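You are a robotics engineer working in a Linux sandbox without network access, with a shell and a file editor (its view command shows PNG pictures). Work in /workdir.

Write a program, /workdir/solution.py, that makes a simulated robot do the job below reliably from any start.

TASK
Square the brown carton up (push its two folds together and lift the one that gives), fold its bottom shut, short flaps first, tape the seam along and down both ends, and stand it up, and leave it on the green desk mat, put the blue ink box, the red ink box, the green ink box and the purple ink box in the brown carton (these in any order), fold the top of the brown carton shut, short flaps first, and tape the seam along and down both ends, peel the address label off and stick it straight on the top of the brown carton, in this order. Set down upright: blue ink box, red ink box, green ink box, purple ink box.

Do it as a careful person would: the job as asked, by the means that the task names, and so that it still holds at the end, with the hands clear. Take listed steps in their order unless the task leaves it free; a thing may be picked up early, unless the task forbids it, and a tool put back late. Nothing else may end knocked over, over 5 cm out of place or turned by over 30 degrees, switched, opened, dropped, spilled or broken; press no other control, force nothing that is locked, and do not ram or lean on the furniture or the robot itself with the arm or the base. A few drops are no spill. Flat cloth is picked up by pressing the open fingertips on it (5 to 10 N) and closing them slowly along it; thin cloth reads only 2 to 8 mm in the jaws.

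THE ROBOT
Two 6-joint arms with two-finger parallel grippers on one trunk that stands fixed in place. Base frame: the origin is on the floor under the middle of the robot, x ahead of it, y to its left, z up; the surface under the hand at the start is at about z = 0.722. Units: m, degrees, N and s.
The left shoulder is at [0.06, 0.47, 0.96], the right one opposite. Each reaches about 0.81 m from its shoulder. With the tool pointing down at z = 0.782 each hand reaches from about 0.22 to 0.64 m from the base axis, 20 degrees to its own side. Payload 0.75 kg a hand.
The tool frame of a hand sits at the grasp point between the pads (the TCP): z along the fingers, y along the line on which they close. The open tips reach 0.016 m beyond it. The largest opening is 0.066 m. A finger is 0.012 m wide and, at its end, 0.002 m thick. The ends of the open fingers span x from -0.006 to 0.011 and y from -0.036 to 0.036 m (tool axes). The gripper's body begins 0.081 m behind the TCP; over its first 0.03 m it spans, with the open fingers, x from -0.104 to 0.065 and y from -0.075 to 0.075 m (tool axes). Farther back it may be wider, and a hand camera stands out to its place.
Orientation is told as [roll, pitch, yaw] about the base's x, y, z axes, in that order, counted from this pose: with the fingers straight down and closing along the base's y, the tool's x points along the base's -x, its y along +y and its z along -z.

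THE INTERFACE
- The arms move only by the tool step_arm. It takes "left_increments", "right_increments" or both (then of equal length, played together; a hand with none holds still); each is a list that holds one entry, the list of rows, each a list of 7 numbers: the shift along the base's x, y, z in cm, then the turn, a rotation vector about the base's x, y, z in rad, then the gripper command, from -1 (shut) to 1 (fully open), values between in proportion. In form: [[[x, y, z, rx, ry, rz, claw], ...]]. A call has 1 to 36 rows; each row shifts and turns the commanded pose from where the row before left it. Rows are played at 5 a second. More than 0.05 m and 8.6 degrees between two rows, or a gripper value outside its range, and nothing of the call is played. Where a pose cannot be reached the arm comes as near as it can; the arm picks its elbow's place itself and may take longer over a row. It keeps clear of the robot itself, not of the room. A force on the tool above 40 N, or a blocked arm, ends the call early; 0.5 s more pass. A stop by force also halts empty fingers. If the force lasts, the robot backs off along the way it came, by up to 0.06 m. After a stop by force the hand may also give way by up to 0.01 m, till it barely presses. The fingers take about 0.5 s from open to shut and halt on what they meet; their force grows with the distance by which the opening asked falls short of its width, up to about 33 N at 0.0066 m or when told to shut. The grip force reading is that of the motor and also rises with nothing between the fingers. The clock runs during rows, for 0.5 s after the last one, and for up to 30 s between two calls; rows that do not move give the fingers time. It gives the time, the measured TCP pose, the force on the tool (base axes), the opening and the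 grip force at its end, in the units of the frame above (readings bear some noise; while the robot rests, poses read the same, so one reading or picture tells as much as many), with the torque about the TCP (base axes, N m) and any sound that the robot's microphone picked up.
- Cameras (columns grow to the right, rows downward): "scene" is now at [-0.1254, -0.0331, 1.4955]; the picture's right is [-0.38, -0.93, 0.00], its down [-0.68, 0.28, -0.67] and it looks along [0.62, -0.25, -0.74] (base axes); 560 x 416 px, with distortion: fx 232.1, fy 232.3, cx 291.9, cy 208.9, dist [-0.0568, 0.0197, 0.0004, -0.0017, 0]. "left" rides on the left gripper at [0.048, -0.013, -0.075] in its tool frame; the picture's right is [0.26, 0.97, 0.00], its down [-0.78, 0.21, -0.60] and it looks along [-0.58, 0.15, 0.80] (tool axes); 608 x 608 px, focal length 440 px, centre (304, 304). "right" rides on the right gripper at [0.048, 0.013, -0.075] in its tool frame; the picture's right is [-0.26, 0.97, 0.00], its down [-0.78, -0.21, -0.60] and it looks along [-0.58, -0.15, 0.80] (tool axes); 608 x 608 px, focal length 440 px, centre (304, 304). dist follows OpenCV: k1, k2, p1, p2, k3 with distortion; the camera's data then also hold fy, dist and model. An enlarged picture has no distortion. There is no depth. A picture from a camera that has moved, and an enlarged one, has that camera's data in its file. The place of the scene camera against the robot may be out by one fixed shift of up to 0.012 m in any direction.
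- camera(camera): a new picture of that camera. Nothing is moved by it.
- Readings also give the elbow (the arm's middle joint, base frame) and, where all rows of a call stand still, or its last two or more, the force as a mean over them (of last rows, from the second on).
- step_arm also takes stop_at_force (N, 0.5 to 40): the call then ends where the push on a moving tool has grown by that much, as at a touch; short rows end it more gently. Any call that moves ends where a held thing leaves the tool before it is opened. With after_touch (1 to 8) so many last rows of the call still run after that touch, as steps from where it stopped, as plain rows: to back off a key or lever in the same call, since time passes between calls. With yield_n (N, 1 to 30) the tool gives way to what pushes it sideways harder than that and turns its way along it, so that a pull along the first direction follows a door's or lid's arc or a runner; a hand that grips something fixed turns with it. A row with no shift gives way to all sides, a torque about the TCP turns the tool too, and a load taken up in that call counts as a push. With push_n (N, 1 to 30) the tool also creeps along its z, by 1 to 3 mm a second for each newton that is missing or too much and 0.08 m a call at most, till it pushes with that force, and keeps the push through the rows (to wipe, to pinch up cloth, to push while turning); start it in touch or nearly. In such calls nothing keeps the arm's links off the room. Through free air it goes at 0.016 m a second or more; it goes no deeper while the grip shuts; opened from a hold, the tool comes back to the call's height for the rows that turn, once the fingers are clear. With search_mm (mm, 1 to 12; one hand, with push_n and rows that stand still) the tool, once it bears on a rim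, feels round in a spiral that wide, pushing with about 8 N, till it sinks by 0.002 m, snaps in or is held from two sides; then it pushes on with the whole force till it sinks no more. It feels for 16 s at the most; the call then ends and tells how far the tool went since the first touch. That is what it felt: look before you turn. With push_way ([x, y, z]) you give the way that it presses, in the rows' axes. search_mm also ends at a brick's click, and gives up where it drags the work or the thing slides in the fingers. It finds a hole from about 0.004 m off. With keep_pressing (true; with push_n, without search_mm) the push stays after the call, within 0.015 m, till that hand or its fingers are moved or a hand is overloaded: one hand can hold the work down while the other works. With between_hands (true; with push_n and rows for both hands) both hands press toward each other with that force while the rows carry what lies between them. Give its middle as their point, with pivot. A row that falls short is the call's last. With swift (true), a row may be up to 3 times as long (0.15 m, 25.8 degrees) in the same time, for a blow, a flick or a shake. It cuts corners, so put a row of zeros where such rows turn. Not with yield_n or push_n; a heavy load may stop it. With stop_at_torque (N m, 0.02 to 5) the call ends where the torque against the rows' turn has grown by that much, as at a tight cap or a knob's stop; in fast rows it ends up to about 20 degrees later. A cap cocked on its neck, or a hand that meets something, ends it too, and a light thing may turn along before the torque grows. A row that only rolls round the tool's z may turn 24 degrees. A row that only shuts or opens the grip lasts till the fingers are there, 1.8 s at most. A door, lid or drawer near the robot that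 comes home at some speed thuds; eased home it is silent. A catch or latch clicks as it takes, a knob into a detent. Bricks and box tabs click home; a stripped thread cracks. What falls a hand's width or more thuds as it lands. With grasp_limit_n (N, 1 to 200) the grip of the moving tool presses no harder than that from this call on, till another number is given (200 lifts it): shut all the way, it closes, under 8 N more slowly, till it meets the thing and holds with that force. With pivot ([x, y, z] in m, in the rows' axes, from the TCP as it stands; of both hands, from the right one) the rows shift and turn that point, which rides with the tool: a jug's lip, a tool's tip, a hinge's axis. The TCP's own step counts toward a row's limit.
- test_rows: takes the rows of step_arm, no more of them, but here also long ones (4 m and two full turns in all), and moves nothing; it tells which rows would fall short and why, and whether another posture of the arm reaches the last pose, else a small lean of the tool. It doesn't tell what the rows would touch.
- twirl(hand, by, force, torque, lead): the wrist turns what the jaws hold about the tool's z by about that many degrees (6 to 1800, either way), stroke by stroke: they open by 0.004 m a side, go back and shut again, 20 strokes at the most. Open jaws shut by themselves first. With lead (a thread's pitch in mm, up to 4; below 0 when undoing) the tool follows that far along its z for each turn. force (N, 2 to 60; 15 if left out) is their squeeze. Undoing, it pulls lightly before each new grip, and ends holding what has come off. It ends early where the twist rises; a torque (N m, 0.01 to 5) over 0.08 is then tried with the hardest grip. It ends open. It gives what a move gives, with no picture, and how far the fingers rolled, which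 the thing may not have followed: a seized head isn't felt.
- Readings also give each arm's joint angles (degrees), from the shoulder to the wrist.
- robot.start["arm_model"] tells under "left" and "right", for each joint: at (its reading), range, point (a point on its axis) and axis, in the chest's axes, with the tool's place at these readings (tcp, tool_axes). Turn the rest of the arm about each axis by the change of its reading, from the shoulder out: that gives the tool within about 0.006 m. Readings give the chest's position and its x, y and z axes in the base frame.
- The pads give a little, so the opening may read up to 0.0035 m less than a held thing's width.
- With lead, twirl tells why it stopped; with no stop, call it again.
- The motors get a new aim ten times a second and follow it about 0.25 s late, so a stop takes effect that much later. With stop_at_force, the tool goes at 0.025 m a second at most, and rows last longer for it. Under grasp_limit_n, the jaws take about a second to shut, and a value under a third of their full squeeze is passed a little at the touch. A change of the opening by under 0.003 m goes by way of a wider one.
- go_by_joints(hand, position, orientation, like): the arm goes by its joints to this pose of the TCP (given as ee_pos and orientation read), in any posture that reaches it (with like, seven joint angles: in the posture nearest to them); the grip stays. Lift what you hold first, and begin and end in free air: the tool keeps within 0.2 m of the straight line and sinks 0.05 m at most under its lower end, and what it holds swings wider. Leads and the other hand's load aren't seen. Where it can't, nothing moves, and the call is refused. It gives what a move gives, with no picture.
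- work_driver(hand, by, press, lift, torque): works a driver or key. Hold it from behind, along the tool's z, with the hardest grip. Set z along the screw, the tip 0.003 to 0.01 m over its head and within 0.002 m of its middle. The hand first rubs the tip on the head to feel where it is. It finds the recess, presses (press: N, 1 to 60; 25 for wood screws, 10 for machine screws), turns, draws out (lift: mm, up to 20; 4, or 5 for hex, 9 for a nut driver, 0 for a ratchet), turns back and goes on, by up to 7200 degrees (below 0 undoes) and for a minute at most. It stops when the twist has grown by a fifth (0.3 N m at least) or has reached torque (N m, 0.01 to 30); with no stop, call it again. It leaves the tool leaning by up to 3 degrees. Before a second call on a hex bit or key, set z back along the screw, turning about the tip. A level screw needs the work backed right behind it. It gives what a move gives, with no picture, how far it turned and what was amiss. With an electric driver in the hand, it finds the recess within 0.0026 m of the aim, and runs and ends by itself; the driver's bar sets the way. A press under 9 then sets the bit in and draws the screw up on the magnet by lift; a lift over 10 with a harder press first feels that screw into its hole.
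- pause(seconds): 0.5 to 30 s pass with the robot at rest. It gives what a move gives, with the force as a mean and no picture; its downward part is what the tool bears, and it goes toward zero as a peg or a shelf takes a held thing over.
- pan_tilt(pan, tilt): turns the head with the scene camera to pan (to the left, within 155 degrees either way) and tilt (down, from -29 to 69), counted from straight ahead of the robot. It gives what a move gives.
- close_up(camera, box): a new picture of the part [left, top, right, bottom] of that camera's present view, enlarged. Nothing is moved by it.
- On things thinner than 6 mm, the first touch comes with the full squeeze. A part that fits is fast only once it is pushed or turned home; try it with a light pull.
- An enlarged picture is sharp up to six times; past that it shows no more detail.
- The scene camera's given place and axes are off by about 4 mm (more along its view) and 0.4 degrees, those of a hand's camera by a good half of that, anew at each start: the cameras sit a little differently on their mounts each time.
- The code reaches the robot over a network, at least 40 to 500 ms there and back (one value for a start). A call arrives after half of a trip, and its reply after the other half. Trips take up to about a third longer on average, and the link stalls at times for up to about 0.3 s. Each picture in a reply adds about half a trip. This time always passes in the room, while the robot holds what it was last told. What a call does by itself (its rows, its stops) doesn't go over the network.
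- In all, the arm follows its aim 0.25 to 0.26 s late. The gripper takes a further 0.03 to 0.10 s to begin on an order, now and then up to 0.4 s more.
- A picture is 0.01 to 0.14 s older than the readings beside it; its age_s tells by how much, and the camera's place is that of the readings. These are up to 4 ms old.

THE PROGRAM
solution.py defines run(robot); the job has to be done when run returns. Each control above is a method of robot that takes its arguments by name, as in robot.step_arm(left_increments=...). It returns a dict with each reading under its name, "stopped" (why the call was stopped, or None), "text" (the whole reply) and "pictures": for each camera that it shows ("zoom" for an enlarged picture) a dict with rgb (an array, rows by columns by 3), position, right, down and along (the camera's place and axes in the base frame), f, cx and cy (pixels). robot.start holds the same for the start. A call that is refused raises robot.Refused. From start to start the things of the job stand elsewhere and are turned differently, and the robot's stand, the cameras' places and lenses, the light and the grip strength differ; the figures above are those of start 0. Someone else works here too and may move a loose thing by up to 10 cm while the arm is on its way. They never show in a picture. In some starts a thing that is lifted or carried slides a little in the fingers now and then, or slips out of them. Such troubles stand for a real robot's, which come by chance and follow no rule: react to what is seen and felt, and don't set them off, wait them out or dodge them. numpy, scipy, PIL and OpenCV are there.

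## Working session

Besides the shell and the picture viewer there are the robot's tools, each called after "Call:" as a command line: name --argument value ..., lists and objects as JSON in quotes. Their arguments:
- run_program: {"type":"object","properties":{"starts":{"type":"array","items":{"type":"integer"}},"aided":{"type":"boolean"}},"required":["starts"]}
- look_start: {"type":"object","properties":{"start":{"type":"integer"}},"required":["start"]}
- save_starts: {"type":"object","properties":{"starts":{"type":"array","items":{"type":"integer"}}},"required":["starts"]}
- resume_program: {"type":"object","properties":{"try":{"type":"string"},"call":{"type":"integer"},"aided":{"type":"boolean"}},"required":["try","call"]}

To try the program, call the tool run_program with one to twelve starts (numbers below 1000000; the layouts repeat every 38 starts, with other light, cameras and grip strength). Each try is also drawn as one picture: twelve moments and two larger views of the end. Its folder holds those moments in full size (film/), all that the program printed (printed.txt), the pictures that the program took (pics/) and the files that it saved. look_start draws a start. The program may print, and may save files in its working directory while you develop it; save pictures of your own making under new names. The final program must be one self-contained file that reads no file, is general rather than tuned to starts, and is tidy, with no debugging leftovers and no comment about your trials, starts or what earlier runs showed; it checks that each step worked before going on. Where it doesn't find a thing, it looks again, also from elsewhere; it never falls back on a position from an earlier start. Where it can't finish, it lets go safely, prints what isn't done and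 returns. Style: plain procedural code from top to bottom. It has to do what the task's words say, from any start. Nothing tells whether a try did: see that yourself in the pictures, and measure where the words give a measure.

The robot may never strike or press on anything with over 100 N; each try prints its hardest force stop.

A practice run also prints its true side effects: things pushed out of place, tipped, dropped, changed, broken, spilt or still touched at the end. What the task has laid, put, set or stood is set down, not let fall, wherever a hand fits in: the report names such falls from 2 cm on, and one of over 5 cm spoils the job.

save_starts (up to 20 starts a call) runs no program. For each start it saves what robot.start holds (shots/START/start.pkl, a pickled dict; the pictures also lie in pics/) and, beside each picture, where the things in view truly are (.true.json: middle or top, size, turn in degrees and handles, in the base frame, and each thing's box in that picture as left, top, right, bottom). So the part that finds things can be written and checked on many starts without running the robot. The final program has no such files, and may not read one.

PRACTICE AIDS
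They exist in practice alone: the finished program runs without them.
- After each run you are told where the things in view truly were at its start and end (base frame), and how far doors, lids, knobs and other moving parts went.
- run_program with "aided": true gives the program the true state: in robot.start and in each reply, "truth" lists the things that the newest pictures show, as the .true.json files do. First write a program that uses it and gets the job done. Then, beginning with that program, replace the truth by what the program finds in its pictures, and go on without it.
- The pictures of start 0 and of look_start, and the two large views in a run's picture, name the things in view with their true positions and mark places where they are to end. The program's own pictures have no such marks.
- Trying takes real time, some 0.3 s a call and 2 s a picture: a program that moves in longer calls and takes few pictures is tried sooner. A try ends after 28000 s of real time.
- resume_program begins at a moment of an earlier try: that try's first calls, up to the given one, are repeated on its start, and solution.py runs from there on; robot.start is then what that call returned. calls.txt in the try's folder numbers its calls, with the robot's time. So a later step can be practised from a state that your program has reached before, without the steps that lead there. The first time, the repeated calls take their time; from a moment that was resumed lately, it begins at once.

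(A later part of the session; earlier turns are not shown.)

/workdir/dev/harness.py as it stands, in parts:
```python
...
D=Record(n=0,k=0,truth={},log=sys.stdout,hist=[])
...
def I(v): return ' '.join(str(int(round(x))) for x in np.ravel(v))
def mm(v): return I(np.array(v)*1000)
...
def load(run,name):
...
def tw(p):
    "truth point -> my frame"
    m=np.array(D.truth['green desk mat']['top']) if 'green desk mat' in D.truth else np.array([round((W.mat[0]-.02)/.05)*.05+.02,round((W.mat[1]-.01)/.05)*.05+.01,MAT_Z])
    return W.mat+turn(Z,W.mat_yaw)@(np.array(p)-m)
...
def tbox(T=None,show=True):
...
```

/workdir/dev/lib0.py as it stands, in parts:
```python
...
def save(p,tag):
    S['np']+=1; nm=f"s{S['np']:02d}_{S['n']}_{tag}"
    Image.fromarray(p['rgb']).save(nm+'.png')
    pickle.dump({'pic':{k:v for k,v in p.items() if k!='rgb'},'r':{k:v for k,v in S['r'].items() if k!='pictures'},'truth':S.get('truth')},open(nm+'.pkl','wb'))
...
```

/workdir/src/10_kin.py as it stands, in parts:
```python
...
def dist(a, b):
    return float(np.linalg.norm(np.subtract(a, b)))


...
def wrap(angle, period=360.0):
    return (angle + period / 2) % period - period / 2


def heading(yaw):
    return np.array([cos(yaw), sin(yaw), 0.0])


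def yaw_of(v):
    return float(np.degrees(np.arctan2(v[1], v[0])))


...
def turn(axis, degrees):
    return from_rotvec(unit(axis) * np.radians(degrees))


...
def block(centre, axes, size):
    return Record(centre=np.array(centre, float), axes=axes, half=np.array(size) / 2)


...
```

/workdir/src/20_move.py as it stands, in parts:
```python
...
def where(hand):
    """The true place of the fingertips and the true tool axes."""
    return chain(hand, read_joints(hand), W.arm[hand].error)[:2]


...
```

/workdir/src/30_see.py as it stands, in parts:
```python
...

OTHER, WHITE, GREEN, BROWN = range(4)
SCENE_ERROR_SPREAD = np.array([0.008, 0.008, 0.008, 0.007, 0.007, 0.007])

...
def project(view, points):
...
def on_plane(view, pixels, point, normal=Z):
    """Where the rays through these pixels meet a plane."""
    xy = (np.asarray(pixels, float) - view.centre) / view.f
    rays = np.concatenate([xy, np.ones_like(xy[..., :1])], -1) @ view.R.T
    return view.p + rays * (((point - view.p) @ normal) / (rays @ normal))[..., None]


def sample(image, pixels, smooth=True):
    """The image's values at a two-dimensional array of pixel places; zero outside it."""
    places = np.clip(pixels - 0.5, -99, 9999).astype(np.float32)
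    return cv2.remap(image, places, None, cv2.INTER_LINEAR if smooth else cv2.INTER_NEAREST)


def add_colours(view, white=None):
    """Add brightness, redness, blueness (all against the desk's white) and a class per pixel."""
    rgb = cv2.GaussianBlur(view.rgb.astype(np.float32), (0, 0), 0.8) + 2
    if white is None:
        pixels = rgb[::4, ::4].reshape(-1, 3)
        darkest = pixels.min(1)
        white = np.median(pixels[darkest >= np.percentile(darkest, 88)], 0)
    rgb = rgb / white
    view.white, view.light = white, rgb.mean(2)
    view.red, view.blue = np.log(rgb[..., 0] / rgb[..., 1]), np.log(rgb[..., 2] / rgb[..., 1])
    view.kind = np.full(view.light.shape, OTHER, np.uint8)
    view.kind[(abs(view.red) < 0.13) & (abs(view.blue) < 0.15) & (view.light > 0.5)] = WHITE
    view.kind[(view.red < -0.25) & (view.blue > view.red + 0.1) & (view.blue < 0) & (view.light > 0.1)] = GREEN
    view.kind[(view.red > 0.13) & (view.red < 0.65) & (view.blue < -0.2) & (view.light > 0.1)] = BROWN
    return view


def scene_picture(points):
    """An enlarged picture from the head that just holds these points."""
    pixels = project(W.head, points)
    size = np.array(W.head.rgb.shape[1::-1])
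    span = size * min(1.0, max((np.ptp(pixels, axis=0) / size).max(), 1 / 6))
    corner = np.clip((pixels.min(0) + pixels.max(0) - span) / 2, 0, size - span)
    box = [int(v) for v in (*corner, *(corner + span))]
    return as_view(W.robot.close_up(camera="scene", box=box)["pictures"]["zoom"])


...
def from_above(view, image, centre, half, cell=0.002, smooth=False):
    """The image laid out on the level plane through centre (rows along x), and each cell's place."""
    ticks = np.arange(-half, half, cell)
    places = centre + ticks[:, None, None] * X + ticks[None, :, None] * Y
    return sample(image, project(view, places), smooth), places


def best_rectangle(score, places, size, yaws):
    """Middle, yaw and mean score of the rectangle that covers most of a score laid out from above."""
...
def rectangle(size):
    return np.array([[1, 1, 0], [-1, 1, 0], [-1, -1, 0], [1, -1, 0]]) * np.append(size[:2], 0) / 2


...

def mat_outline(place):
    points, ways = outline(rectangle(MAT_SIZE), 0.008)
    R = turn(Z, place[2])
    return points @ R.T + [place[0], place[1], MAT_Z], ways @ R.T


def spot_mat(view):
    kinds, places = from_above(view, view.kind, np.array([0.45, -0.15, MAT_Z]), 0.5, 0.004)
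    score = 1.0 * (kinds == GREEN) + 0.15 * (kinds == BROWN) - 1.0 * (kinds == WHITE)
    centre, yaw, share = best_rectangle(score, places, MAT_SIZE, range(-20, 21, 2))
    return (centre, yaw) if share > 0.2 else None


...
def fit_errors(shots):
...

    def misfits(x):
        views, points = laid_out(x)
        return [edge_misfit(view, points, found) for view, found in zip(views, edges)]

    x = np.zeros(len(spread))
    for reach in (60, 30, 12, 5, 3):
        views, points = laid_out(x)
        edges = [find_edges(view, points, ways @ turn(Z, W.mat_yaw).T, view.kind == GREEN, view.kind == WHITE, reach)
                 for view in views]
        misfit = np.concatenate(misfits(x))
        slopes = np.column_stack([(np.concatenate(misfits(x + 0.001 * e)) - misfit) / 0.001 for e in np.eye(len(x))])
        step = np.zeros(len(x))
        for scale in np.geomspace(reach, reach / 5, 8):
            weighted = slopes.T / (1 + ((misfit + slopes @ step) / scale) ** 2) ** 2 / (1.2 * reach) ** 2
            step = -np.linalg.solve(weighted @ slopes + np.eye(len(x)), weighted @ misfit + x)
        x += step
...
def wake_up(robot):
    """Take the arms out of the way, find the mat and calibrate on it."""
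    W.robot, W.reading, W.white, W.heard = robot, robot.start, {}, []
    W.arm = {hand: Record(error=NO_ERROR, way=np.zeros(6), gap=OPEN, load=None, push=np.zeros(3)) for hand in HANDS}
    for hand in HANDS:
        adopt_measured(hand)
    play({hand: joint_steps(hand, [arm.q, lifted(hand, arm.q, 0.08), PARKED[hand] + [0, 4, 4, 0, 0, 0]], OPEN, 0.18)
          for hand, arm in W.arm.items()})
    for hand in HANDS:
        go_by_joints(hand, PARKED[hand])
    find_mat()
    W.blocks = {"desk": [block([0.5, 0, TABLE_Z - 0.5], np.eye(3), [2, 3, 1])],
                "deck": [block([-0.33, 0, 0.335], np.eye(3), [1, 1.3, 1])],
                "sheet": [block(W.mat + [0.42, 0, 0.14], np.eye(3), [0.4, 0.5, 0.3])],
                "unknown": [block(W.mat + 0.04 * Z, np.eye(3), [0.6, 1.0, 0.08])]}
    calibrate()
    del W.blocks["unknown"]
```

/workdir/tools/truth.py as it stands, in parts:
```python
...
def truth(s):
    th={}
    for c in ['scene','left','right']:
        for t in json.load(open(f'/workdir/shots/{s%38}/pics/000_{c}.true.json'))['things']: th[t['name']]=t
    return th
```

View /workdir/pics/m.png

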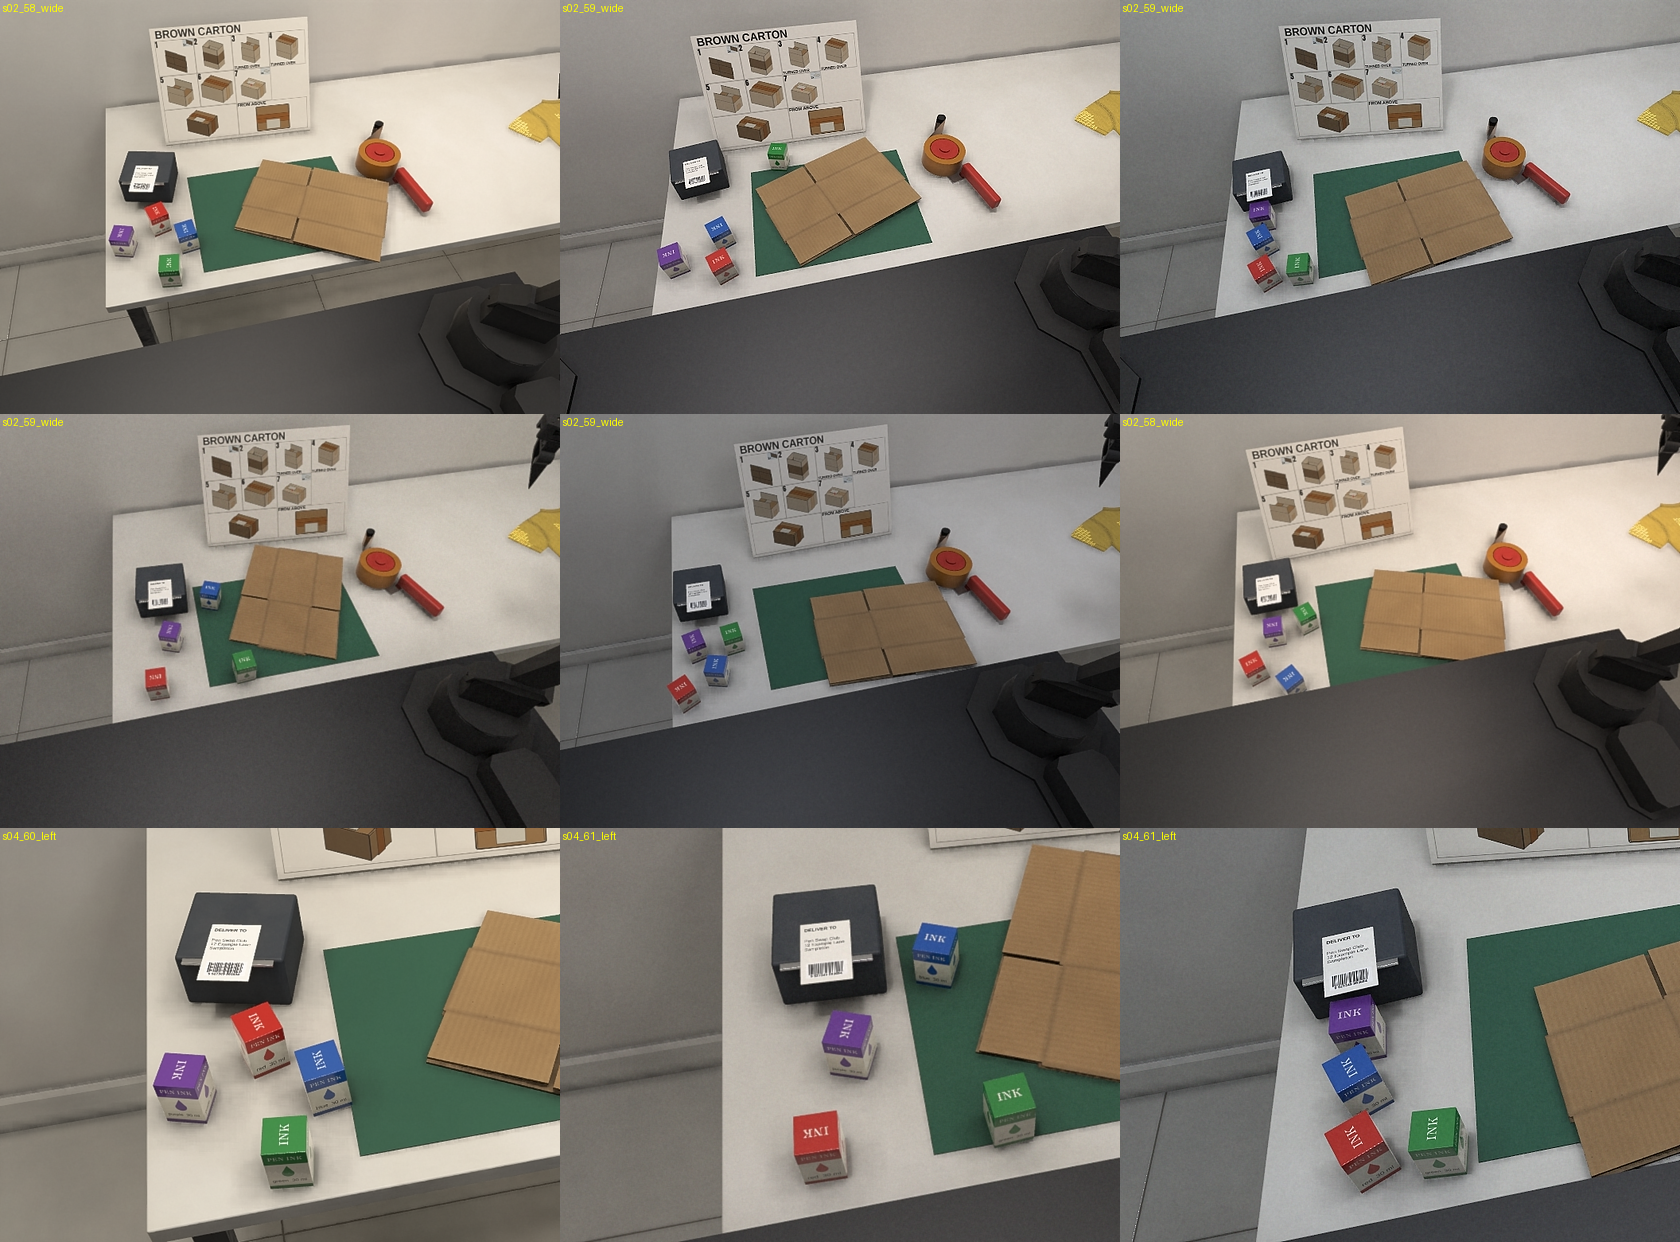

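```bash
cd /workdir && cat > dev/off.py <<'E'
"offline helpers: load a kept picture with its state"
import sys; sys.path.insert(0,'/workdir/dev')
from harness import *
def shot(pattern):
    f=sorted(glob.glob('/workdir/runs/'+pattern+'*.pkl'))[0]; v,T,s=pickle.load(open(f,'rb')); vars(W).update(s); D.truth=D.now=T
    cam='left' if f.endswith('_left.pkl') and v.rgb.shape[0]==608 else 'right' if v.rgb.shape[0]==608 else 'scene'
    return add_colours(v,W.white.get(cam))
def sheet(ims,cols,width=None,name='/workdir/pics/m.png'):
    if width: ims=[cv2.resize(i,(width,i.shape[0]*width//i.shape[1]),interpolation=cv2.INTER_AREA) for i in ims]
    h=max(i.shape[0] for i in ims); w=max(i.shape[1] for i in ims); out=np.zeros((h*-(-len(ims)//cols),w*cols,3),np.uint8)
    for k,i in enumerate(ims): out[k//cols*h:k//cols*h+i.shape[0],k%cols*w:k%cols*w+i.shape[1]]=i
    Image.fromarray(out).save(name)
E
python3 - <<'E'
import sys; sys.path.insert(0,'/workdir/dev')
from off import *
def col(v,pts):
    px=project(v,np.array(pts))[None]; return I([100*np.median(sample(a.astype(np.float32),px)) for a in (v.red,v.blue,v.light)])
ims=[]
for s in (11,12,14,21,26,8):
    v=shot(f'046_start{s}/s04'); out=[]
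    for n in ('blue','red','green','purple'):
        t=D.truth[n+' ink box']; c=tw(t['centre'])+.031*Z
        out.append(n[0]+' '+col(v,c+rectangle([.028,.028])@turn(Z,t['yaw']).T))
    out.append('mat '+I([100*np.median(a[v.kind==GREEN]) for a in (v.red,v.blue,v.light)]))
    out.append('card '+I([100*np.median(a[v.kind==BROWN]) for a in (v.red,v.blue,v.light)]))
    print(s,' | '.join(out), mm(W.mat[:2]),round(W.mat_yaw,1))
    v=shot(f'046_start{s}/s02'); ims.append(from_above(v,v.rgb,W.mat-.002*Z,.5,.002,True)[0][::-1,::-1])
v=shot('046_start8/s05'); g=D.truth['red tape gun']; print(g); G=tw(g['centre']); Rg=turn(Z,g['yaw'])
print('hub',col(v,[G+Rg@[.06,.01,.025]]),'roll',col(v,[G+Rg@[.084,.01,.024]]),'handle',col(v,[G+Rg@[-.1,-.018,.015]]))
v2=shot('043_start18/s04'); 
for name,(x,y) in dict(tape=(268,225),ribbon=(350,290),card=(150,260),wall=(150,380)).items(): print(name,I([100*a[y,x] for a in (v2.red,v2.blue,v2.light)]))
sheet([ims[0],ims[3],cv2.resize(v.rgb[50:360,100:440],None,fx=1.6,fy=1.6)],3)
E
```

```text
11 b -52 62 52 | r 122 -10 46 | g -74 -56 45 | p 46 81 54 | mat -46 -16 38 | card 19 -30 58 518 -241 0.1
12 b -52 63 50 | r 108 -4 48 | g -93 -69 39 | p 43 79 53 | mat -46 -15 36 | card 19 -30 57 416 -91 -0.1
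14 b -55 65 50 | r 111 -5 47 | g -74 -53 44 | p 51 92 46 | mat -49 -15 37 | card 20 -28 57 422 -87 0.2
21 b -56 66 51 | r 106 -4 50 | g -73 -54 45 | p 44 80 54 | mat -47 -15 36 | card 20 -29 58 419 -239 -0.1
26 b -48 63 53 | r 110 -5 50 | g -81 -58 44 | p 44 82 55 | mat -50 -15 37 | card 20 -28 57 421 -239 0.3
8 b -44 59 53 | r 112 -6 46 | g -85 -61 42 | p 45 82 53 | mat -46 -16 37 | card 19 -30 58 373 -189 0.0
{'name': 'red tape gun', 'centre': [0.435, -0.521, 0.749], 'size': [0.307, 0.125, 0.058], 'yaw': 10.0, 'tilt': 0, 'foot_top_z': [0.72, 0.778], 'handles': [[0.346, -0.554, 0.749]]}
hub 105 -10 48 roll 40 -75 56 handle 102 -9 48
tape 37 -71 55
ribbon 42 -79 34
card 18 -29 65
wall 20 -28 33
```

View /workdir/pics/m.png

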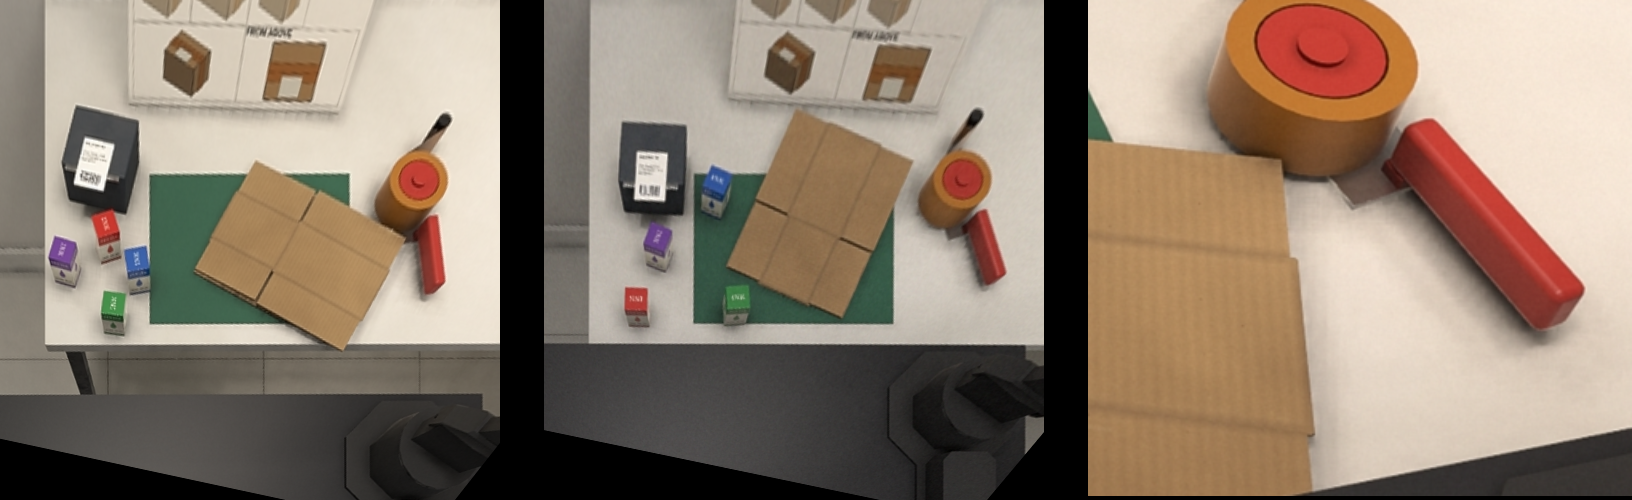

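```bash
cd /workdir && python3 - <<'E'
import re
s=open('src/30_see.py').read()
s=s.replace('''OTHER, WHITE, GREEN, BROWN = range(4)
''','''WHITE, MAT, CARD, TAPE, RED, BLUE, GREEN, PURPLE, DARK = range(9)
# Redness and blueness (logarithms of red and of blue over green) of these kinds of surface.
HUES = np.float32([(0, 0), (-0.47, -0.15), (0.2, -0.29), (0.4, -0.75), (1.05, -0.07), (-0.52, 0.63),
                   (-0.74, -0.55), (0.45, 0.8)])
''')
a=s.index('def add_colours'); b=s.index('def scene_picture')
s=s[:a]+'''def add_colours(view, white=None):
    """Add the brightness (against the desk's white) and the kind of surface of each pixel."""
    rgb = cv2.GaussianBlur(view.rgb.astype(np.float32), (0, 0), 0.8) + 2
    if white is None:
        pixels = rgb[::4, ::4].reshape(-1, 3)
        darkest = pixels.min(1)
        white = np.median(pixels[darkest >= np.percentile(darkest, 88)], 0)
    rgb = rgb / white
    hue = np.log(rgb[..., ::2] / rgb[..., 1:2])
    view.white, view.light = white, rgb.mean(2)
    view.kind = ((HUES ** 2).sum(1) - 2 * hue @ HUES.T).argmin(2).astype(np.uint8)
    view.kind[view.light < np.where(view.kind == WHITE, 0.5, 0.1)] = DARK
    return view


'''+s[b:]
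a=s.index('def mat_outline'); b=s.index('def spot_mat'); s=s[:a]+s[b:]
s=s.replace('(kinds == GREEN) + 0.15 * (kinds == BROWN)','(kinds == MAT) + 0.15 * (kinds == CARD)').replace('view.kind == GREEN, view.kind == WHITE','view.kind == MAT, view.kind == WHITE')
s=s.replace('W.mat + [0.42, 0, 0.14]','W.mat + [0.46, 0, 0.14]')
open('src/30_see.py','w').write(s)
E
cat > src/40_things.py <<'E'
# ---------------------------------------------------------------- fitting shapes to pictures

CORNER_SIGNS = np.array([(x, y, z) for z in (1, -1) for y in (1, -1) for x in (1, -1)])


def corners_of(b):
    return b.centre + (CORNER_SIGNS * b.half) @ b.axes.T


def disc(centre, R, radius):
    return centre + radius * np.array([R @ heading(yaw) for yaw in range(0, 360, 20)])


def draw(view, faces, shape):
    """For each pixel, which face (from 1 on) is seen there. A face is flat, convex and given by its corners."""
    seen, nearness = np.zeros(shape, np.uint8), np.zeros(shape, np.float32)
    for number, corners in enumerate(faces, 1):
        pixels = project(view, corners) - 0.5
        left, top = np.maximum(pixels.min(0).astype(int), 0)
        right, bottom = np.minimum(pixels.max(0).astype(int) + 2, shape[::-1])
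        if right <= left or bottom <= top:
            continue
        inside = np.zeros((bottom - top, right - left), np.uint8)
        cv2.fillConvexPoly(inside, cv2.convexHull(np.int32(16 * (pixels - (left, top)))), 1, shift=4)
        plane = np.linalg.solve((corners[:3] - view.p) @ view.R, np.ones(3))
        near = inside * (plane[0] * (np.arange(left, right) - view.centre[0]) / view.f[0] + plane[2]
                         + plane[1] * (np.arange(top, bottom)[:, None] - view.centre[1]) / view.f[1])
        front = near > nearness[top:bottom, left:right]
        seen[top:bottom, left:right][front] = number
        nearness[top:bottom, left:right][front] = near[front]
    return seen


def descend(cost, values, steps, halvings):
    """The values, near the given ones, at which the cost is least."""
    values, least = np.array(values, float), cost(values)
    for level in range(halvings + 1):
        moves = [row for row in np.diag(steps) / 2 ** level if row.any()]
        for _ in range(6):
            before = values
            for step in moves + [None]:
                step = values - before if step is None else step
                for way in (step, -step):
                    start = least
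                    while (tried := cost(values + way)) < least:
                        values, least = values + way, tried
                    if least < start:
                        break
            if values is before:
                break
    return values


def shape_matcher(view, its, foreign, scale=0.4):
    """A function that tells how well faces cover a thing's pixels, each face evenly lit, and spare the foreign ones."""
    size = tuple(int(scale * n) for n in its.shape[::-1])
    scale = np.array(size) / its.shape[::-1]
    small = Record(p=view.p, R=view.R, f=view.f * scale, centre=view.centre * scale, dist=None)
    its, foreign, shade = (cv2.resize(image.astype(np.float32), size, interpolation=cv2.INTER_AREA).ravel()
                           for image in (its, foreign, np.log(view.light)))

    def match(faces):
        seen = draw(small, faces, size[::-1]).ravel()
        covered = np.flatnonzero(seen)
        face, hit, lit = seen[covered], its[covered], shade[covered]
        means = np.bincount(face, hit * lit, 1) / (np.bincount(face, hit, 1) + 1e-6)
        uneven = hit @ np.minimum(np.abs(lit - means[face]) / 0.25, 1)
        area, wrong = len(covered) + 1, foreign[covered].sum()
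        return Record(cost=wrong - hit.sum() + 0.6 * uneven, seen=hit.sum() / area, wrong=wrong / area,
                      missed=(its.sum() - hit.sum()) / area)

    return match


def of_kind(view, *kinds):
    return np.isin(view.kind, kinds)


def grown(mask, pixels):
    """The mask grown by so many pixels; shrunk if the number is negative."""
    size = 2 * int(abs(pixels)) + 1
    kernel = cv2.getStructuringElement(cv2.MORPH_ELLIPSE, (size, size))
    return (cv2.dilate if pixels > 0 else cv2.erode)(mask.astype(np.uint8), kernel) > 0


def solid(view, mask, near, width):
    """The mask without specks, and with gaps up to that width, such as print, filled in."""
    pixels = max(1, round(width / 2 * view.f[0] / dist(view.p, near)))
    return grown(grown(grown(mask, -1), pixels + 1), -pixels)


def placed(thing, values):
    """A copy of the thing, shifted by values[:2] and turned about the vertical by values[2]."""
    return Record(**{**vars(thing), "p": thing.p + [values[0], values[1], 0], "R": turn(Z, values[2]) @ thing.R})


def ground_at(p, radius=0.0):
    """The height of what a thing of that radius stands on."""
    return MAT_Z if (np.abs((p - W.mat) @ turn(Z, W.mat_yaw))[:2] < MAT_SIZE / 2 + radius).all() else TABLE_Z


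def at_height(p, z):
    return np.array([p[0], p[1], z])


# ---------------------------------------------------------------- the carton

# Its axes: x along the seam, y toward the wall that lies lowest at first, z from its bottom to its top.
# Sides are numbered from +x on round z, so the even ones bear the short flaps.
INSIDE = np.array([0.20, 0.14, 0.111])
CARD_THICKNESS, FLAP = 0.0037, 0.0695
OUTSIDE = INSIDE + 2 * CARD_THICKNESS
BOTTOM, TOP = 0, 1
SHORT, LONG = (0, 2), (1, 3)


def hinge_of(carton, end, side):
    """The middle of a flap's hinge, the way out of its wall and the way that the unbent flap points."""
    slant = 0.14 * heading(-carton.skew)
    middle = 0.07 * Y + [0.1 * X + slant / 2, 0 * X, -0.1 * X + slant / 2, slant][side]
    out = heading(90 * side + (90 - carton.skew) * (side in SHORT))
    up = Z if end == TOP else -Z
    height = INSIDE[2] / 2 - CARD_THICKNESS * (side in SHORT)
    return carton.p + carton.R @ (middle + height * up), carton.R @ out, carton.R @ up


def panels(carton):
    """The four walls and the eight flaps, as blocks."""
    walls, flaps = [], []
    for side in range(4):
        hinge, out, up = hinge_of(carton, TOP, side)
        along, height = np.cross(up, out), (hinge - carton.p) @ up
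        middle, length = hinge - height * up, INSIDE[1 - side % 2]
        walls.append(block(middle + CARD_THICKNESS / 2 * out, np.column_stack([along, up, out]),
                           [length + CARD_THICKNESS, 2 * height + CARD_THICKNESS, CARD_THICKNESS]))
        for way, angle in zip((-up, up), carton.flaps[:, side]):
            points, faces = cos(angle) * way - sin(angle) * out, cos(angle) * out + sin(angle) * way
            flaps.append(block(middle + height * way + FLAP / 2 * points + CARD_THICKNESS / 2 * faces,
                               np.column_stack([along, points, faces]), [length - 0.005, FLAP, CARD_THICKNESS]))
    return walls + flaps


def upper_end(carton):
    return TOP if carton.R[2, 2] > 0 else BOTTOM


def is_lying(carton):
    return abs(carton.R[2, 2]) < 0.5


def resting(carton, p, R):
    """The carton with these axes, standing on the mat at p."""
    height = OUTSIDE[1] / 2 if abs(R[2, 2]) < 0.5 else OUTSIDE[2] / 2 if R[2, 2] > 0 else INSIDE[2] / 2 + FLAP + 0.0005
    return Record(p=at_height(p, MAT_Z + height), R=R, skew=carton.skew, flaps=carton.flaps.copy())


def know_carton(carton):
    W.carton, W.blocks["carton"] = carton, panels(carton)


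def carton_matcher(view):
    rows, columns = np.indices(view.kind.shape) + 0.5
    behind = project(W.backdrop.view, on_plane(view, np.dstack([columns, rows]), view.p + view.R[:, 2], view.R[:, 2]))
    card = grown(grown(view.kind == CARD, -1), 1) & (sample(W.backdrop.brown, behind, False) == 0)
    return shape_matcher(view, card, of_kind(view, WHITE, MAT))


def fit_carton(match, guess, flaps=(), far=False):
    """Fit the carton's place, its skew if it lies, and the angles of these flaps of its upper end."""
    def carton_at(values):
        carton = placed(guess, values)
        carton.skew, carton.flaps = float(np.clip(values[3], 2, 178)), guess.flaps.copy()
        carton.flaps[upper_end(guess), list(flaps)] = np.clip(values[4:], -100, 100)
        return carton

    def quality(values):
        return match([corners_of(b) for b in panels(carton_at(values))])

    def cost(values):
        return quality(values).cost

    values = np.r_[0, 0, 0, guess.skew, guess.flaps[upper_end(guess), list(flaps)]]
    steps = np.r_[0.006, 0.006, 3, 4 * (guess.skew > 2), [6] * len(flaps)]
    if far:
        values = descend(cost, values, 6 * steps * (np.arange(len(steps)) < 3), 2)
    scans = [(3, range(2, 130, 12))] * (is_lying(guess) and guess.skew > 2)
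    for index, angles in scans + [(4 + i, range(-90, 100, 15)) for i in range(len(flaps))]:
        values = min([values] + [np.where(np.arange(len(values)) == index, a, values) for a in angles], key=cost)
    values = descend(cost, values, steps, 3)
    return carton_at(values), quality(values)


def find_flat_carton(view):
    """Find the flat carton, and note what else is brown in the head's view."""
    kinds, places = from_above(view, view.kind, W.mat + 0.008 * Z, 0.4, 0.004)
    score = 1.0 * (kinds == CARD) - 1.0 * np.isin(kinds, (WHITE, MAT))
    centre, yaw, share = best_rectangle(score, places, (0.34, 0.25), range(-180, 0, 3))
    if share < 0.5:
        return None
    lying = turn(Z, yaw) @ turn(X, -90)
    carton = resting(Record(skew=2.0, flaps=np.zeros((2, 4))), centre - 0.07 * lying[:, 0], lying)
    covered = grown(draw(view, [corners_of(b) for b in panels(carton)], view.kind.shape), 5)
    W.backdrop = Record(view=view, brown=(grown((view.kind == CARD) & ~covered, 2) & ~covered).astype(np.uint8))
    return carton


# ---------------------------------------------------------------- the other things

INKS = {"blue": BLUE, "red": RED, "green": GREEN, "purple": PURPLE}
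INK = np.array([0.042, 0.042, 0.062])
INK_CAP = 0.02
LABEL = np.array([0.085, 0.055, 0.0])
LABEL_Z = 0.795
# The tape gun's axes: x from its handle to its roll, z along the roll's axle.
HANDLE = block([-0.089, -0.018, 0], np.eye(3), [0.128, 0.022, 0.032])
ROLL, ROLLER = np.array([0.038, 0.01, 0]), np.array([0.139, -0.0505, 0])


def on_thing(thing, b):
    return block(thing.p + thing.R @ b.centre, thing.R @ b.axes, 2 * b.half)


def ink_faces(ink):
    """The coloured cap of an ink box."""
    c = corners_of(on_thing(ink, block((INK[2] - INK_CAP) / 2 * Z, np.eye(3), [*INK[:2], INK_CAP])))
    return [c[[0, 1, 2, 3]], c[[0, 1, 4, 5]], c[[2, 3, 6, 7]], c[[0, 2, 4, 6]], c[[1, 3, 5, 7]]]


def gun_faces(gun):
    """The red parts of the tape gun."""
    return [disc(gun.p + gun.R @ (ROLL + 0.026 * Z), gun.R, 0.037), corners_of(on_thing(gun, HANDLE))]


def fit_thing(match, faces_of, guesses, step):
    """The best fit on a level surface from any of these guesses, and its quality."""
    fits = [placed(guess, descend(lambda v: match(faces_of(placed(guess, v))).cost, np.zeros(3), [step, step, 8], 4))
            for guess in guesses]
    best = min(fits, key=lambda thing: match(faces_of(thing)).cost)
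    return best, match(faces_of(best))


def find_gun(view, near, radius):
    kinds, places = from_above(view, view.kind, at_height(near, TABLE_Z + 0.054), radius, 0.003)
    ring = np.hypot(*np.mgrid[-18:19, -18:19]) * 0.003
    score = sum(cv2.filter2D((kinds == kind).astype(np.float32), -1, area / area.sum())
                for kind, area in ((RED, ring < 0.036), (TAPE, (ring > 0.039) & (ring < 0.053))))
    if score.max() < 1.2:
        return None
    hub = at_height(places.reshape(-1, 3)[score.argmax()], TABLE_Z + 0.029)
    match = shape_matcher(view, view.kind == RED, ~of_kind(view, RED, DARK), 0.6)
    guesses = [Record(p=hub - turn(Z, yaw) @ ROLL, R=turn(Z, yaw)) for yaw in range(0, 360, 5)]
    gun, quality = fit_thing(match, gun_faces, [min(guesses, key=lambda g: match(gun_faces(g)).cost)], 0.006)
    return gun if quality.seen > 0.7 else None


def find_ink(view, name, near, radius):
    """The upright ink box of that colour whose middle is within radius of near and at its height."""
    its = solid(view, view.kind == INKS[name], near, 0.008)
    if name == "red":
        its &= ~grown(draw(view, gun_faces(W.gun), its.shape), 6)
    tops, places = from_above(view, its.astype(np.float32), near + INK[2] / 2 * Z, radius, 0.003)
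    centre, _, share = best_rectangle(tops, places, INK, [0])
    if share < 0.5:
        return None
    match = shape_matcher(view, its, ~its & (view.kind != DARK), min(1.0, 1200 * dist(view.p, near) / view.f[0]))
    guesses = [Record(p=centre - INK[2] / 2 * Z, R=turn(Z, yaw)) for yaw in (0, 30, 60)]
    ink, quality = fit_thing(match, ink_faces, guesses, 0.004)
    ink.quality = quality
    return ink if quality.seen > 0.7 and quality.wrong < 0.12 else None


def find_label(view, near, radius):
    """The label on its feeder; its x axis points into the feeder."""
    paper = solid(view, (view.kind == WHITE) & (view.light > 0.7), near, 0.016)
    papers, places = from_above(view, paper.astype(np.float32), at_height(near, LABEL_Z), radius, 0.003)
    darks = from_above(view, (view.kind == DARK).astype(np.float32), at_height(near, LABEL_Z), radius, 0.003)[0]
    beside = np.minimum(*(np.roll(cv2.blur(darks, (7, 17)), way, axis=1) for way in (-14, 14)))
    score = cv2.blur(papers, (15, 25)) * beside
    if score.max() < 0.4:
        return None
    guess = Record(p=places.reshape(-1, 3)[score.argmax()], R=np.eye(3))
    body = draw(view, [corners_of(block(guess.p + [0.04, 0, -0.04], np.eye(3), [0.15, 0.15, 0.08]))], paper.shape)
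    dark = ndimage.label((body > 0) & (view.kind == DARK) & (view.light < 0.42))[0]
    feeder = np.argwhere(dark == np.bincount(dark.ravel())[1:].argmax() + 1)[:, ::-1]
    within = cv2.fillConvexPoly(np.zeros(paper.shape, np.uint8), cv2.convexHull(np.int32(feeder)), 1) > 0
    label, quality = fit_thing(shape_matcher(view, paper & within, ~paper, 1.0), label_faces, [guess], 0.006)
    return label if quality.seen > 0.8 else None


def label_faces(label):
    return [label.p + rectangle(LABEL) @ label.R.T]


def know_gun(gun):
    parts = [HANDLE, block(ROLL, np.eye(3), [0.1, 0.1, 0.058]), block([0.115, -0.03, 0], np.eye(3), [0.08, 0.07, 0.058])]
    W.gun, W.blocks["gun"] = gun, [on_thing(gun, part) for part in parts]


def know_ink(name, ink):
    W.inks[name], W.blocks[name] = ink, [block(ink.p, ink.R, INK)]


def know_label(label):
    parts = [block([0.04, 0, -0.0375], np.eye(3), [0.118, 0.12, 0.075]), block(np.zeros(3), np.eye(3), LABEL)]
    W.label, W.blocks["feeder"], W.blocks["label"] = label, *([on_thing(label, part)] for part in parts)


def find_desk_edges(view):
    """How far the desk is seen to go toward the robot (x) and to the left (y)."""
    light, places = from_above(view, view.light, at_height(W.mat, TABLE_Z), 0.55, 0.004, True)
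    xs, ys = places[:, 0, 0], places[0, :, 1]
    across = np.percentile(light[(xs > W.mat[0] - 0.12) & (xs < W.mat[0] + 0.35)], 80, axis=0)
    along = np.percentile(light[:, abs(ys - W.mat[1]) < 0.4], 85, axis=1)
    drop, rise = np.roll(across, 2) - np.roll(across, -2), np.roll(along, -2) - np.roll(along, 2)
    return (xs[(rise > 0.1) & (xs < W.mat[0] - 0.1)].max(initial=xs[0]),
            ys[(drop > 0.1) & (ys > W.mat[1] + 0.2)].min(initial=ys[-1]))
E
cat > /tmp/t1.py <<'E'
import sys; sys.path.insert(0,'/workdir/dev')
from off import *
def err(th,t,per=360,off=0): return 'None' if th is None else mm((th.p-tw(t['centre']))[:2])+' %.0f'%wrap(yaw_of(th.R[:,0])-t['yaw']-off,per)
for s in (11,12,14,21,26,8):
    t0=time.time(); vm=shot(f'046_start{s}/s03'); vl=shot(f'046_start{s}/s04'); vg=shot(f'046_start{s}/s05'); T=D.truth; v=shot(f'046_start{s}/s02'); W.inks={}
    c=find_flat_carton(v); c2,q=fit_carton(carton_matcher(vm),c)
    g=find_gun(v,W.mat,.55); know_gun(g); g2=find_gun(vg,g.p,.15)
    out=[err(c,T['brown carton']),err(c2,T['brown carton']),I([100*q.seen,100*q.wrong,100*q.missed]),'G',mm(g.p-W.mat)+' %.0f'%yaw_of(g.R[:,0])]
    if 'red tape gun' in T: out+=[err(g,T['red tape gun']),err(g2,T['red tape gun'])]
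    out+=['L',err(find_label(v,W.mat,.55),T['address label'],off=90),err(find_label(vl,W.mat+.3*Y,.25),T['address label'],off=90),'edges',mm(find_desk_edges(v)-W.mat[:2])]
    print(s,' | '.join(out)); out=[]
    for n in INKS:
        i=find_ink(vl,n,at_height(W.mat+.25*Y,.751),.25)
        out+=[n[0]+' '+err(find_ink(v,n,at_height(W.mat,.751),.5),T[n+' ink box'],90)+' / '+err(i,T[n+' ink box'],90)+(' q'+I([100*i.quality.seen,100*i.quality.wrong,100*i.quality.missed]) if i else '')]
    print('    ',' | '.join(out),round(time.time()-t0,1))
E
python3 /tmp/t1.py
```

```text
11 2 2 2 | 5 -1 -0 | 97 2 2 | G | 47 -313 27 3 | -1 1 -3 | -1 2 -1 | L | 0 1 1 | 1 1 0 | edges | -182 402
     b None / 0 1 -3 q82 12 1 | r None / 4 1 -5 q91 7 4 | g None / None | p None / None 2.1
12 0 1 1 | 3 -1 1 | 98 2 1 | G | 50 -323 27 10 | 4 0 -3 | 0 0 -1 | L | -1 0 0 | 1 0 -0 | edges | -182 402
     b None / -1 0 -1 q82 7 0 | r None / None | g None / None | p None / None 2.0
14 -2 1 1 | 2 -1 -0 | 98 2 1 | G | 44 -319 27 21 | -3 0 -3 | -1 2 -1 | L | 0 0 0 | 0 0 0 | edges | -182 278
     b 1 -1 -2 / 1 -1 0 q92 4 2 | r None / None | g None / None | p -2 1 5 / 0 0 5 q86 7 3 2.0
21 1 1 0 | 4 -3 -0 | 97 2 1 | G | 61 -316 27 15 | 1 3 -3 | -1 2 -2 | L | 1 0 -1 | 1 1 -0 | edges | -182 402
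     b None / 0 0 -1 q88 8 4 | r None / None | g None / None | p None / None 1.9
26 2 -2 0 | 2 -1 -0 | 98 2 1 | G | 60 -335 27 8 | 3 1 -2 | -1 1 -1 | L | 1 -1 1 | 1 -1 -0 | edges | -182 270
     b None / None | r None / None | g None / None | p None / 0 0 0 q89 9 2 1.9
8 1 3 2 | 3 2 -0 | 94 3 1 | G | 65 -326 27 6 | 0 5 -4 | 1 7 -2 | L | 0 -1 -1 | 0 0 0 | edges | -130 402
     b None / None | r None / None | g None / None | p None / 1 -1 6 q77 12 1 2.0
```

```bash
cd /workdir && cat >> dev/off.py <<'E'
PAL=np.uint8([(255,255,255),(40,110,90),(200,160,110),(255,140,0),(255,0,0),(0,80,255),(0,220,0),(160,0,220),(0,0,0)])
def overlay(v,faces,k=4,pad=12,kinds=False,size=None):
    px=np.vstack([project(v,f) for f in faces]); l,t=np.maximum(px.min(0)-pad,0).astype(int); r,b=(px.max(0)+pad).astype(int)
    im=(PAL[v.kind] if kinds else v.rgb)[t:b,l:r]
    if size: k=size/max(im.shape[:2])
    im=cv2.resize(im,None,fx=k,fy=k,interpolation=cv2.INTER_CUBIC if not kinds else cv2.INTER_NEAREST)
    for f in faces: cv2.polylines(im,[cv2.convexHull(np.int32(16*((project(v,f)-(l,t))*k-.5)))],True,(0,255,255),1,cv2.LINE_AA,4)
    return im
E
cat > /tmp/t2.py <<'E'
import sys; sys.path.insert(0,'/workdir/dev')
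from off import *
ims=[]
v=shot('046_start11/s04')
for kinds in (0,1):
  for n in INKS:
    t=D.truth[n+' ink box']; ims.append(overlay(v,ink_faces(Record(p=tw(t['centre']),R=turn(Z,t['yaw']))),kinds=kinds,size=280))
  vg=shot('046_start11/s05'); t=D.truth['red tape gun']; ims.append(overlay(vg,gun_faces(Record(p=tw(t['centre']),R=turn(Z,t['yaw']))),kinds=kinds,size=300))
sheet(ims,5)
E
python3 /tmp/t2.py
```

```text
(no output)
```

View /workdir/pics/m.png

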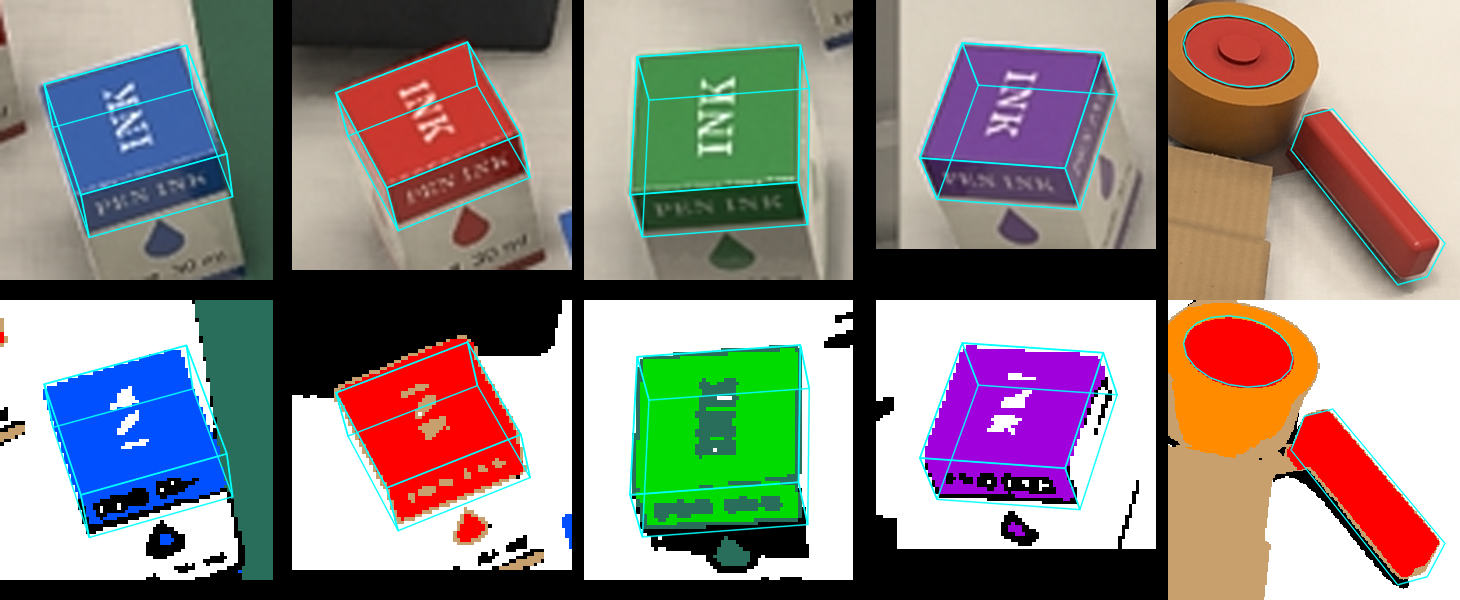

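```bash
cd /workdir && python3 - <<'E'
s=open('src/30_see.py').read()
s=s.replace('''    hue = np.log(rgb[..., ::2] / rgb[..., 1:2])
    view.white, view.light = white, rgb.mean(2)
    view.kind = ((HUES ** 2).sum(1) - 2 * hue @ HUES.T)''','''    view.white, view.light, view.hue = white, rgb.mean(2), np.log(rgb[..., ::2] / rgb[..., 1:2])
    view.kind = ((HUES ** 2).sum(1) - 2 * view.hue @ HUES.T)''')
open('src/30_see.py','w').write(s)
s=open('src/40_things.py').read()
s=s.replace('''    return grown(grown(grown(mask, -1), pixels + 1), -pixels)
''','''    return grown(grown(cv2.medianBlur(mask.astype(np.uint8), 3), pixels), -pixels)


def tinted(view, kind):
    """The pixels that have the hue of this kind, also where it is pale."""
    nearest = (view.hue @ (HUES[1:].T / np.linalg.norm(HUES[1:], axis=1))).argmax(2) + 1
    return (nearest == kind) & (np.linalg.norm(view.hue, axis=2) > 0.25) & (view.light > 0.07)
''')
s=s.replace("solid(view, view.kind == INKS[name], near, 0.008)","solid(view, tinted(view, INKS[name]), near, 0.003)")
s=s.replace("INK_CAP = 0.02\n","INK_CAP = 0.0185\n").replace("block([-0.089, -0.018, 0], np.eye(3), [0.128, 0.022, 0.032])","block([-0.088, -0.0165, 0], np.eye(3), [0.126, 0.021, 0.030])")
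s=s.replace("    its = solid(view, tinted(view, INKS[name]), near, 0.003)","    its = ndimage.binary_fill_holes(solid(view, tinted(view, INKS[name]), near, 0.003))")
s=s.replace("0.35)], 80, axis=0)","0.35)], 93, axis=0)")
open('src/40_things.py','w').write(s)
E
python3 /tmp/t1.py
```

```text
11 2 2 2 | 5 -1 -0 | 97 2 2 | G | 50 -312 27 5 | 1 2 -1 | 0 1 -0 | L | 0 1 1 | 1 1 0 | edges | -182 338
     b 0 0 0 / 1 1 0 q93 6 3 | r 2 -1 -1 / 3 0 -2 q97 3 12 | g -2 -1 1 / 0 0 2 q92 5 14 | p 0 1 5 / 0 0 1 q92 7 3 2.1
12 0 1 1 | 3 -1 1 | 98 2 1 | G | 43 -321 27 14 | -2 2 2 | 1 1 0 | L | -1 0 0 | 1 -1 0 | edges | -182 366
     b -1 0 -2 / 0 0 0 q93 4 2 | r 0 -1 -2 / 0 -1 0 q97 1 7 | g 2 1 4 / 4 0 3 q90 9 28 | p -1 0 -1 / 0 -1 -1 q90 8 3 2.1
14 -2 1 1 | 2 -1 -0 | 98 2 1 | G | 47 -314 27 25 | 0 5 1 | 1 2 0 | L | 0 0 0 | 0 0 0 | edges | -182 334
     b 0 -1 0 / 1 0 0 q96 3 5 | r -1 0 1 / 0 0 2 q97 2 8 | g -1 -1 -1 / 0 0 0 q93 4 2 | p -1 2 2 / 0 0 3 q94 4 6 2.1
21 1 1 0 | 4 -3 -0 | 97 2 1 | G | 61 -317 27 15 | 0 2 -3 | 0 1 -2 | L | 1 0 -1 | 1 0 0 | edges | -182 310
     b 0 1 0 / 1 0 0 q94 4 9 | r 0 1 -1 / 1 0 0 q92 6 2 | g 1 0 0 / 2 0 -1 q97 1 9 | p 4 1 -1 / 1 0 2 q90 10 2 2.1
26 2 -2 0 | 2 -1 -0 | 98 2 1 | G | 55 -336 27 9 | -3 1 -1 | -1 1 0 | L | 1 -1 1 | 1 -1 -0 | edges | -182 366
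     b 0 1 6 / 0 0 2 q88 10 1 | r 1 1 -2 / 1 0 0 q96 3 6 | g 0 0 -3 / 1 1 -1 q94 6 8 | p 0 0 0 / 1 0 0 q95 4 4 2.2
8 1 3 2 | 3 2 -0 | 94 3 1 | G | 68 -324 27 8 | 2 7 -2 | 0 5 -1 | L | 0 -1 0 | 0 -1 0 | edges | -130 346
     b -1 -1 -4 / 1 -1 -1 q85 8 0 | r 1 -2 1 / 0 -2 1 q95 4 4 | g 0 0 -4 / 0 -1 -5 q91 8 15 | p 2 -2 1 / 1 -2 3 q92 7 2 2.2
```

```bash
cd /workdir && python3 - <<'E'
s=open('src/40_things.py').read()
s=s.replace("from_above(view, view.light, at_height(W.mat, TABLE_Z)","from_above(view, np.minimum(view.light, 0.95), at_height(W.mat, TABLE_Z)")
s=s.replace('''    return (xs[(rise > 0.1) & (xs < W.mat[0] - 0.1)].max(initial=xs[0]),
            ys[(drop > 0.1) & (ys > W.mat[1] + 0.2)].min(initial=ys[-1]))
''','''    return (xs[(rise * (abs(xs - W.mat[0] + 0.2) < 0.1)).argmax()],
            ys[(drop * (abs(ys - W.mat[1] - 0.35) < 0.15)).argmax()])
''')
open('src/40_things.py','w').write(s)
E
python3 /tmp/t1.py | grep -o 'edges.*'
cat >> dev/harness.py <<'E'
def true_carton(T=None):
    b=tbox(T,False)
    if b is None: return None
    fl=np.array([[b.flaps.get(k+e,np.nan) for k in 'rflb'] for e in 'bt'])
    slant=.14*heading(-b.skew)
    return Record(p=b.c-b.R@(slant/2+.07*Y),R=b.R,skew=b.skew,flaps=fl)
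def carton_error(c,T=None):
    t=true_carton(T)
    if t is None: return 'no truth'
    e=upper_end(c); same=c.R[:,0]@t.R[:,0]>0; tf=t.flaps if same else np.roll(t.flaps,2,1)
    F=lambda a:' '.join('-' if np.isnan(x) else str(round(x)) for x in a)
    return f"err {mm(c.p-t.p)} y{wrap(yaw_of(c.R[:,0])-yaw_of(t.R[:,0]),180):.1f} t{np.degrees(np.arccos(min(1,c.R[:,2]@t.R[:,2]))):.0f} skew {c.skew:.0f}/{t.skew:.0f} flaps {F(c.flaps[e])} / {F(tf[e])} ({F(tf[1-e])})"
E
cat > /tmp/t3.py <<'E'
import sys; sys.path.insert(0,'/workdir/dev')
from off import *
rng=np.random.default_rng(0); ims=[]
for pat in ['019*/s03','023*/s09','032*/s01','032*/s06','033*/s01','033*/s02','033*/s04','033*/s08','036*/s02','036*/s05','036*/s09','036*/s11']:
    v=shot(pat); W.backdrop=Record(view=v,brown=np.zeros(v.kind.shape,np.uint8)); t=true_carton(D.truth)
    t.flaps=np.nan_to_num(t.flaps); a=yaw_of(t.R[:,0]); R=turn(Z,a)@turn(X,-90 if is_lying(t) else 180)
    g=placed(resting(t,t.p,R),rng.uniform(-1,1,3)*[.06,.06,15]); g.skew=80 if is_lying(t) else 90; g.flaps[:]=0
    if not is_lying(t): g.flaps[0]=np.clip(t.flaps[0]+rng.uniform(-25,25,4),-90,90)
    t0=time.time(); c,q=fit_carton(carton_matcher(v),g,() if is_lying(t) else range(4),True)
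    print(pat,carton_error(c,D.truth),'q',I([100*q.seen,100*q.wrong,100*q.missed]),round(time.time()-t0,1))
    ims.append(overlay(v,[corners_of(b) for b in panels(c)],size=380))
sheet(ims,4)
E
python3 /tmp/t3.py
```

```text
edges | -194 406
edges | -186 406
edges | -186 406
edges | -186 406
edges | -190 406
edges | -134 410
019*/s03 err -8 -65 -17 y-75.3 t75 skew 65/8 flaps 0 0 0 0 / - 0 0 0 (0 - 0 0) q 98 1 34 0.3Traceback (most recent call last):
  File "/tmp/t3.py", line 5, in <module>
    v=shot(pat); W.backdrop=Record(view=v,brown=np.zeros(v.kind.shape,np.uint8)); t=true_carton(D.truth)
  File "/workdir/dev/off.py", line 5, in shot
    f=sorted(glob.glob('/workdir/runs/'+pattern+'*.pkl'))[0]; v,T,s=pickle.load(open(f,'rb')); vars(W).update(s); D.truth=D.now=T
      ~~~~~~~~~~~~~~~~~~~~~~~~~~~~~~~~~~~~~~~~~~~~~~~~~~~^^^
IndexError: list index out of range
```

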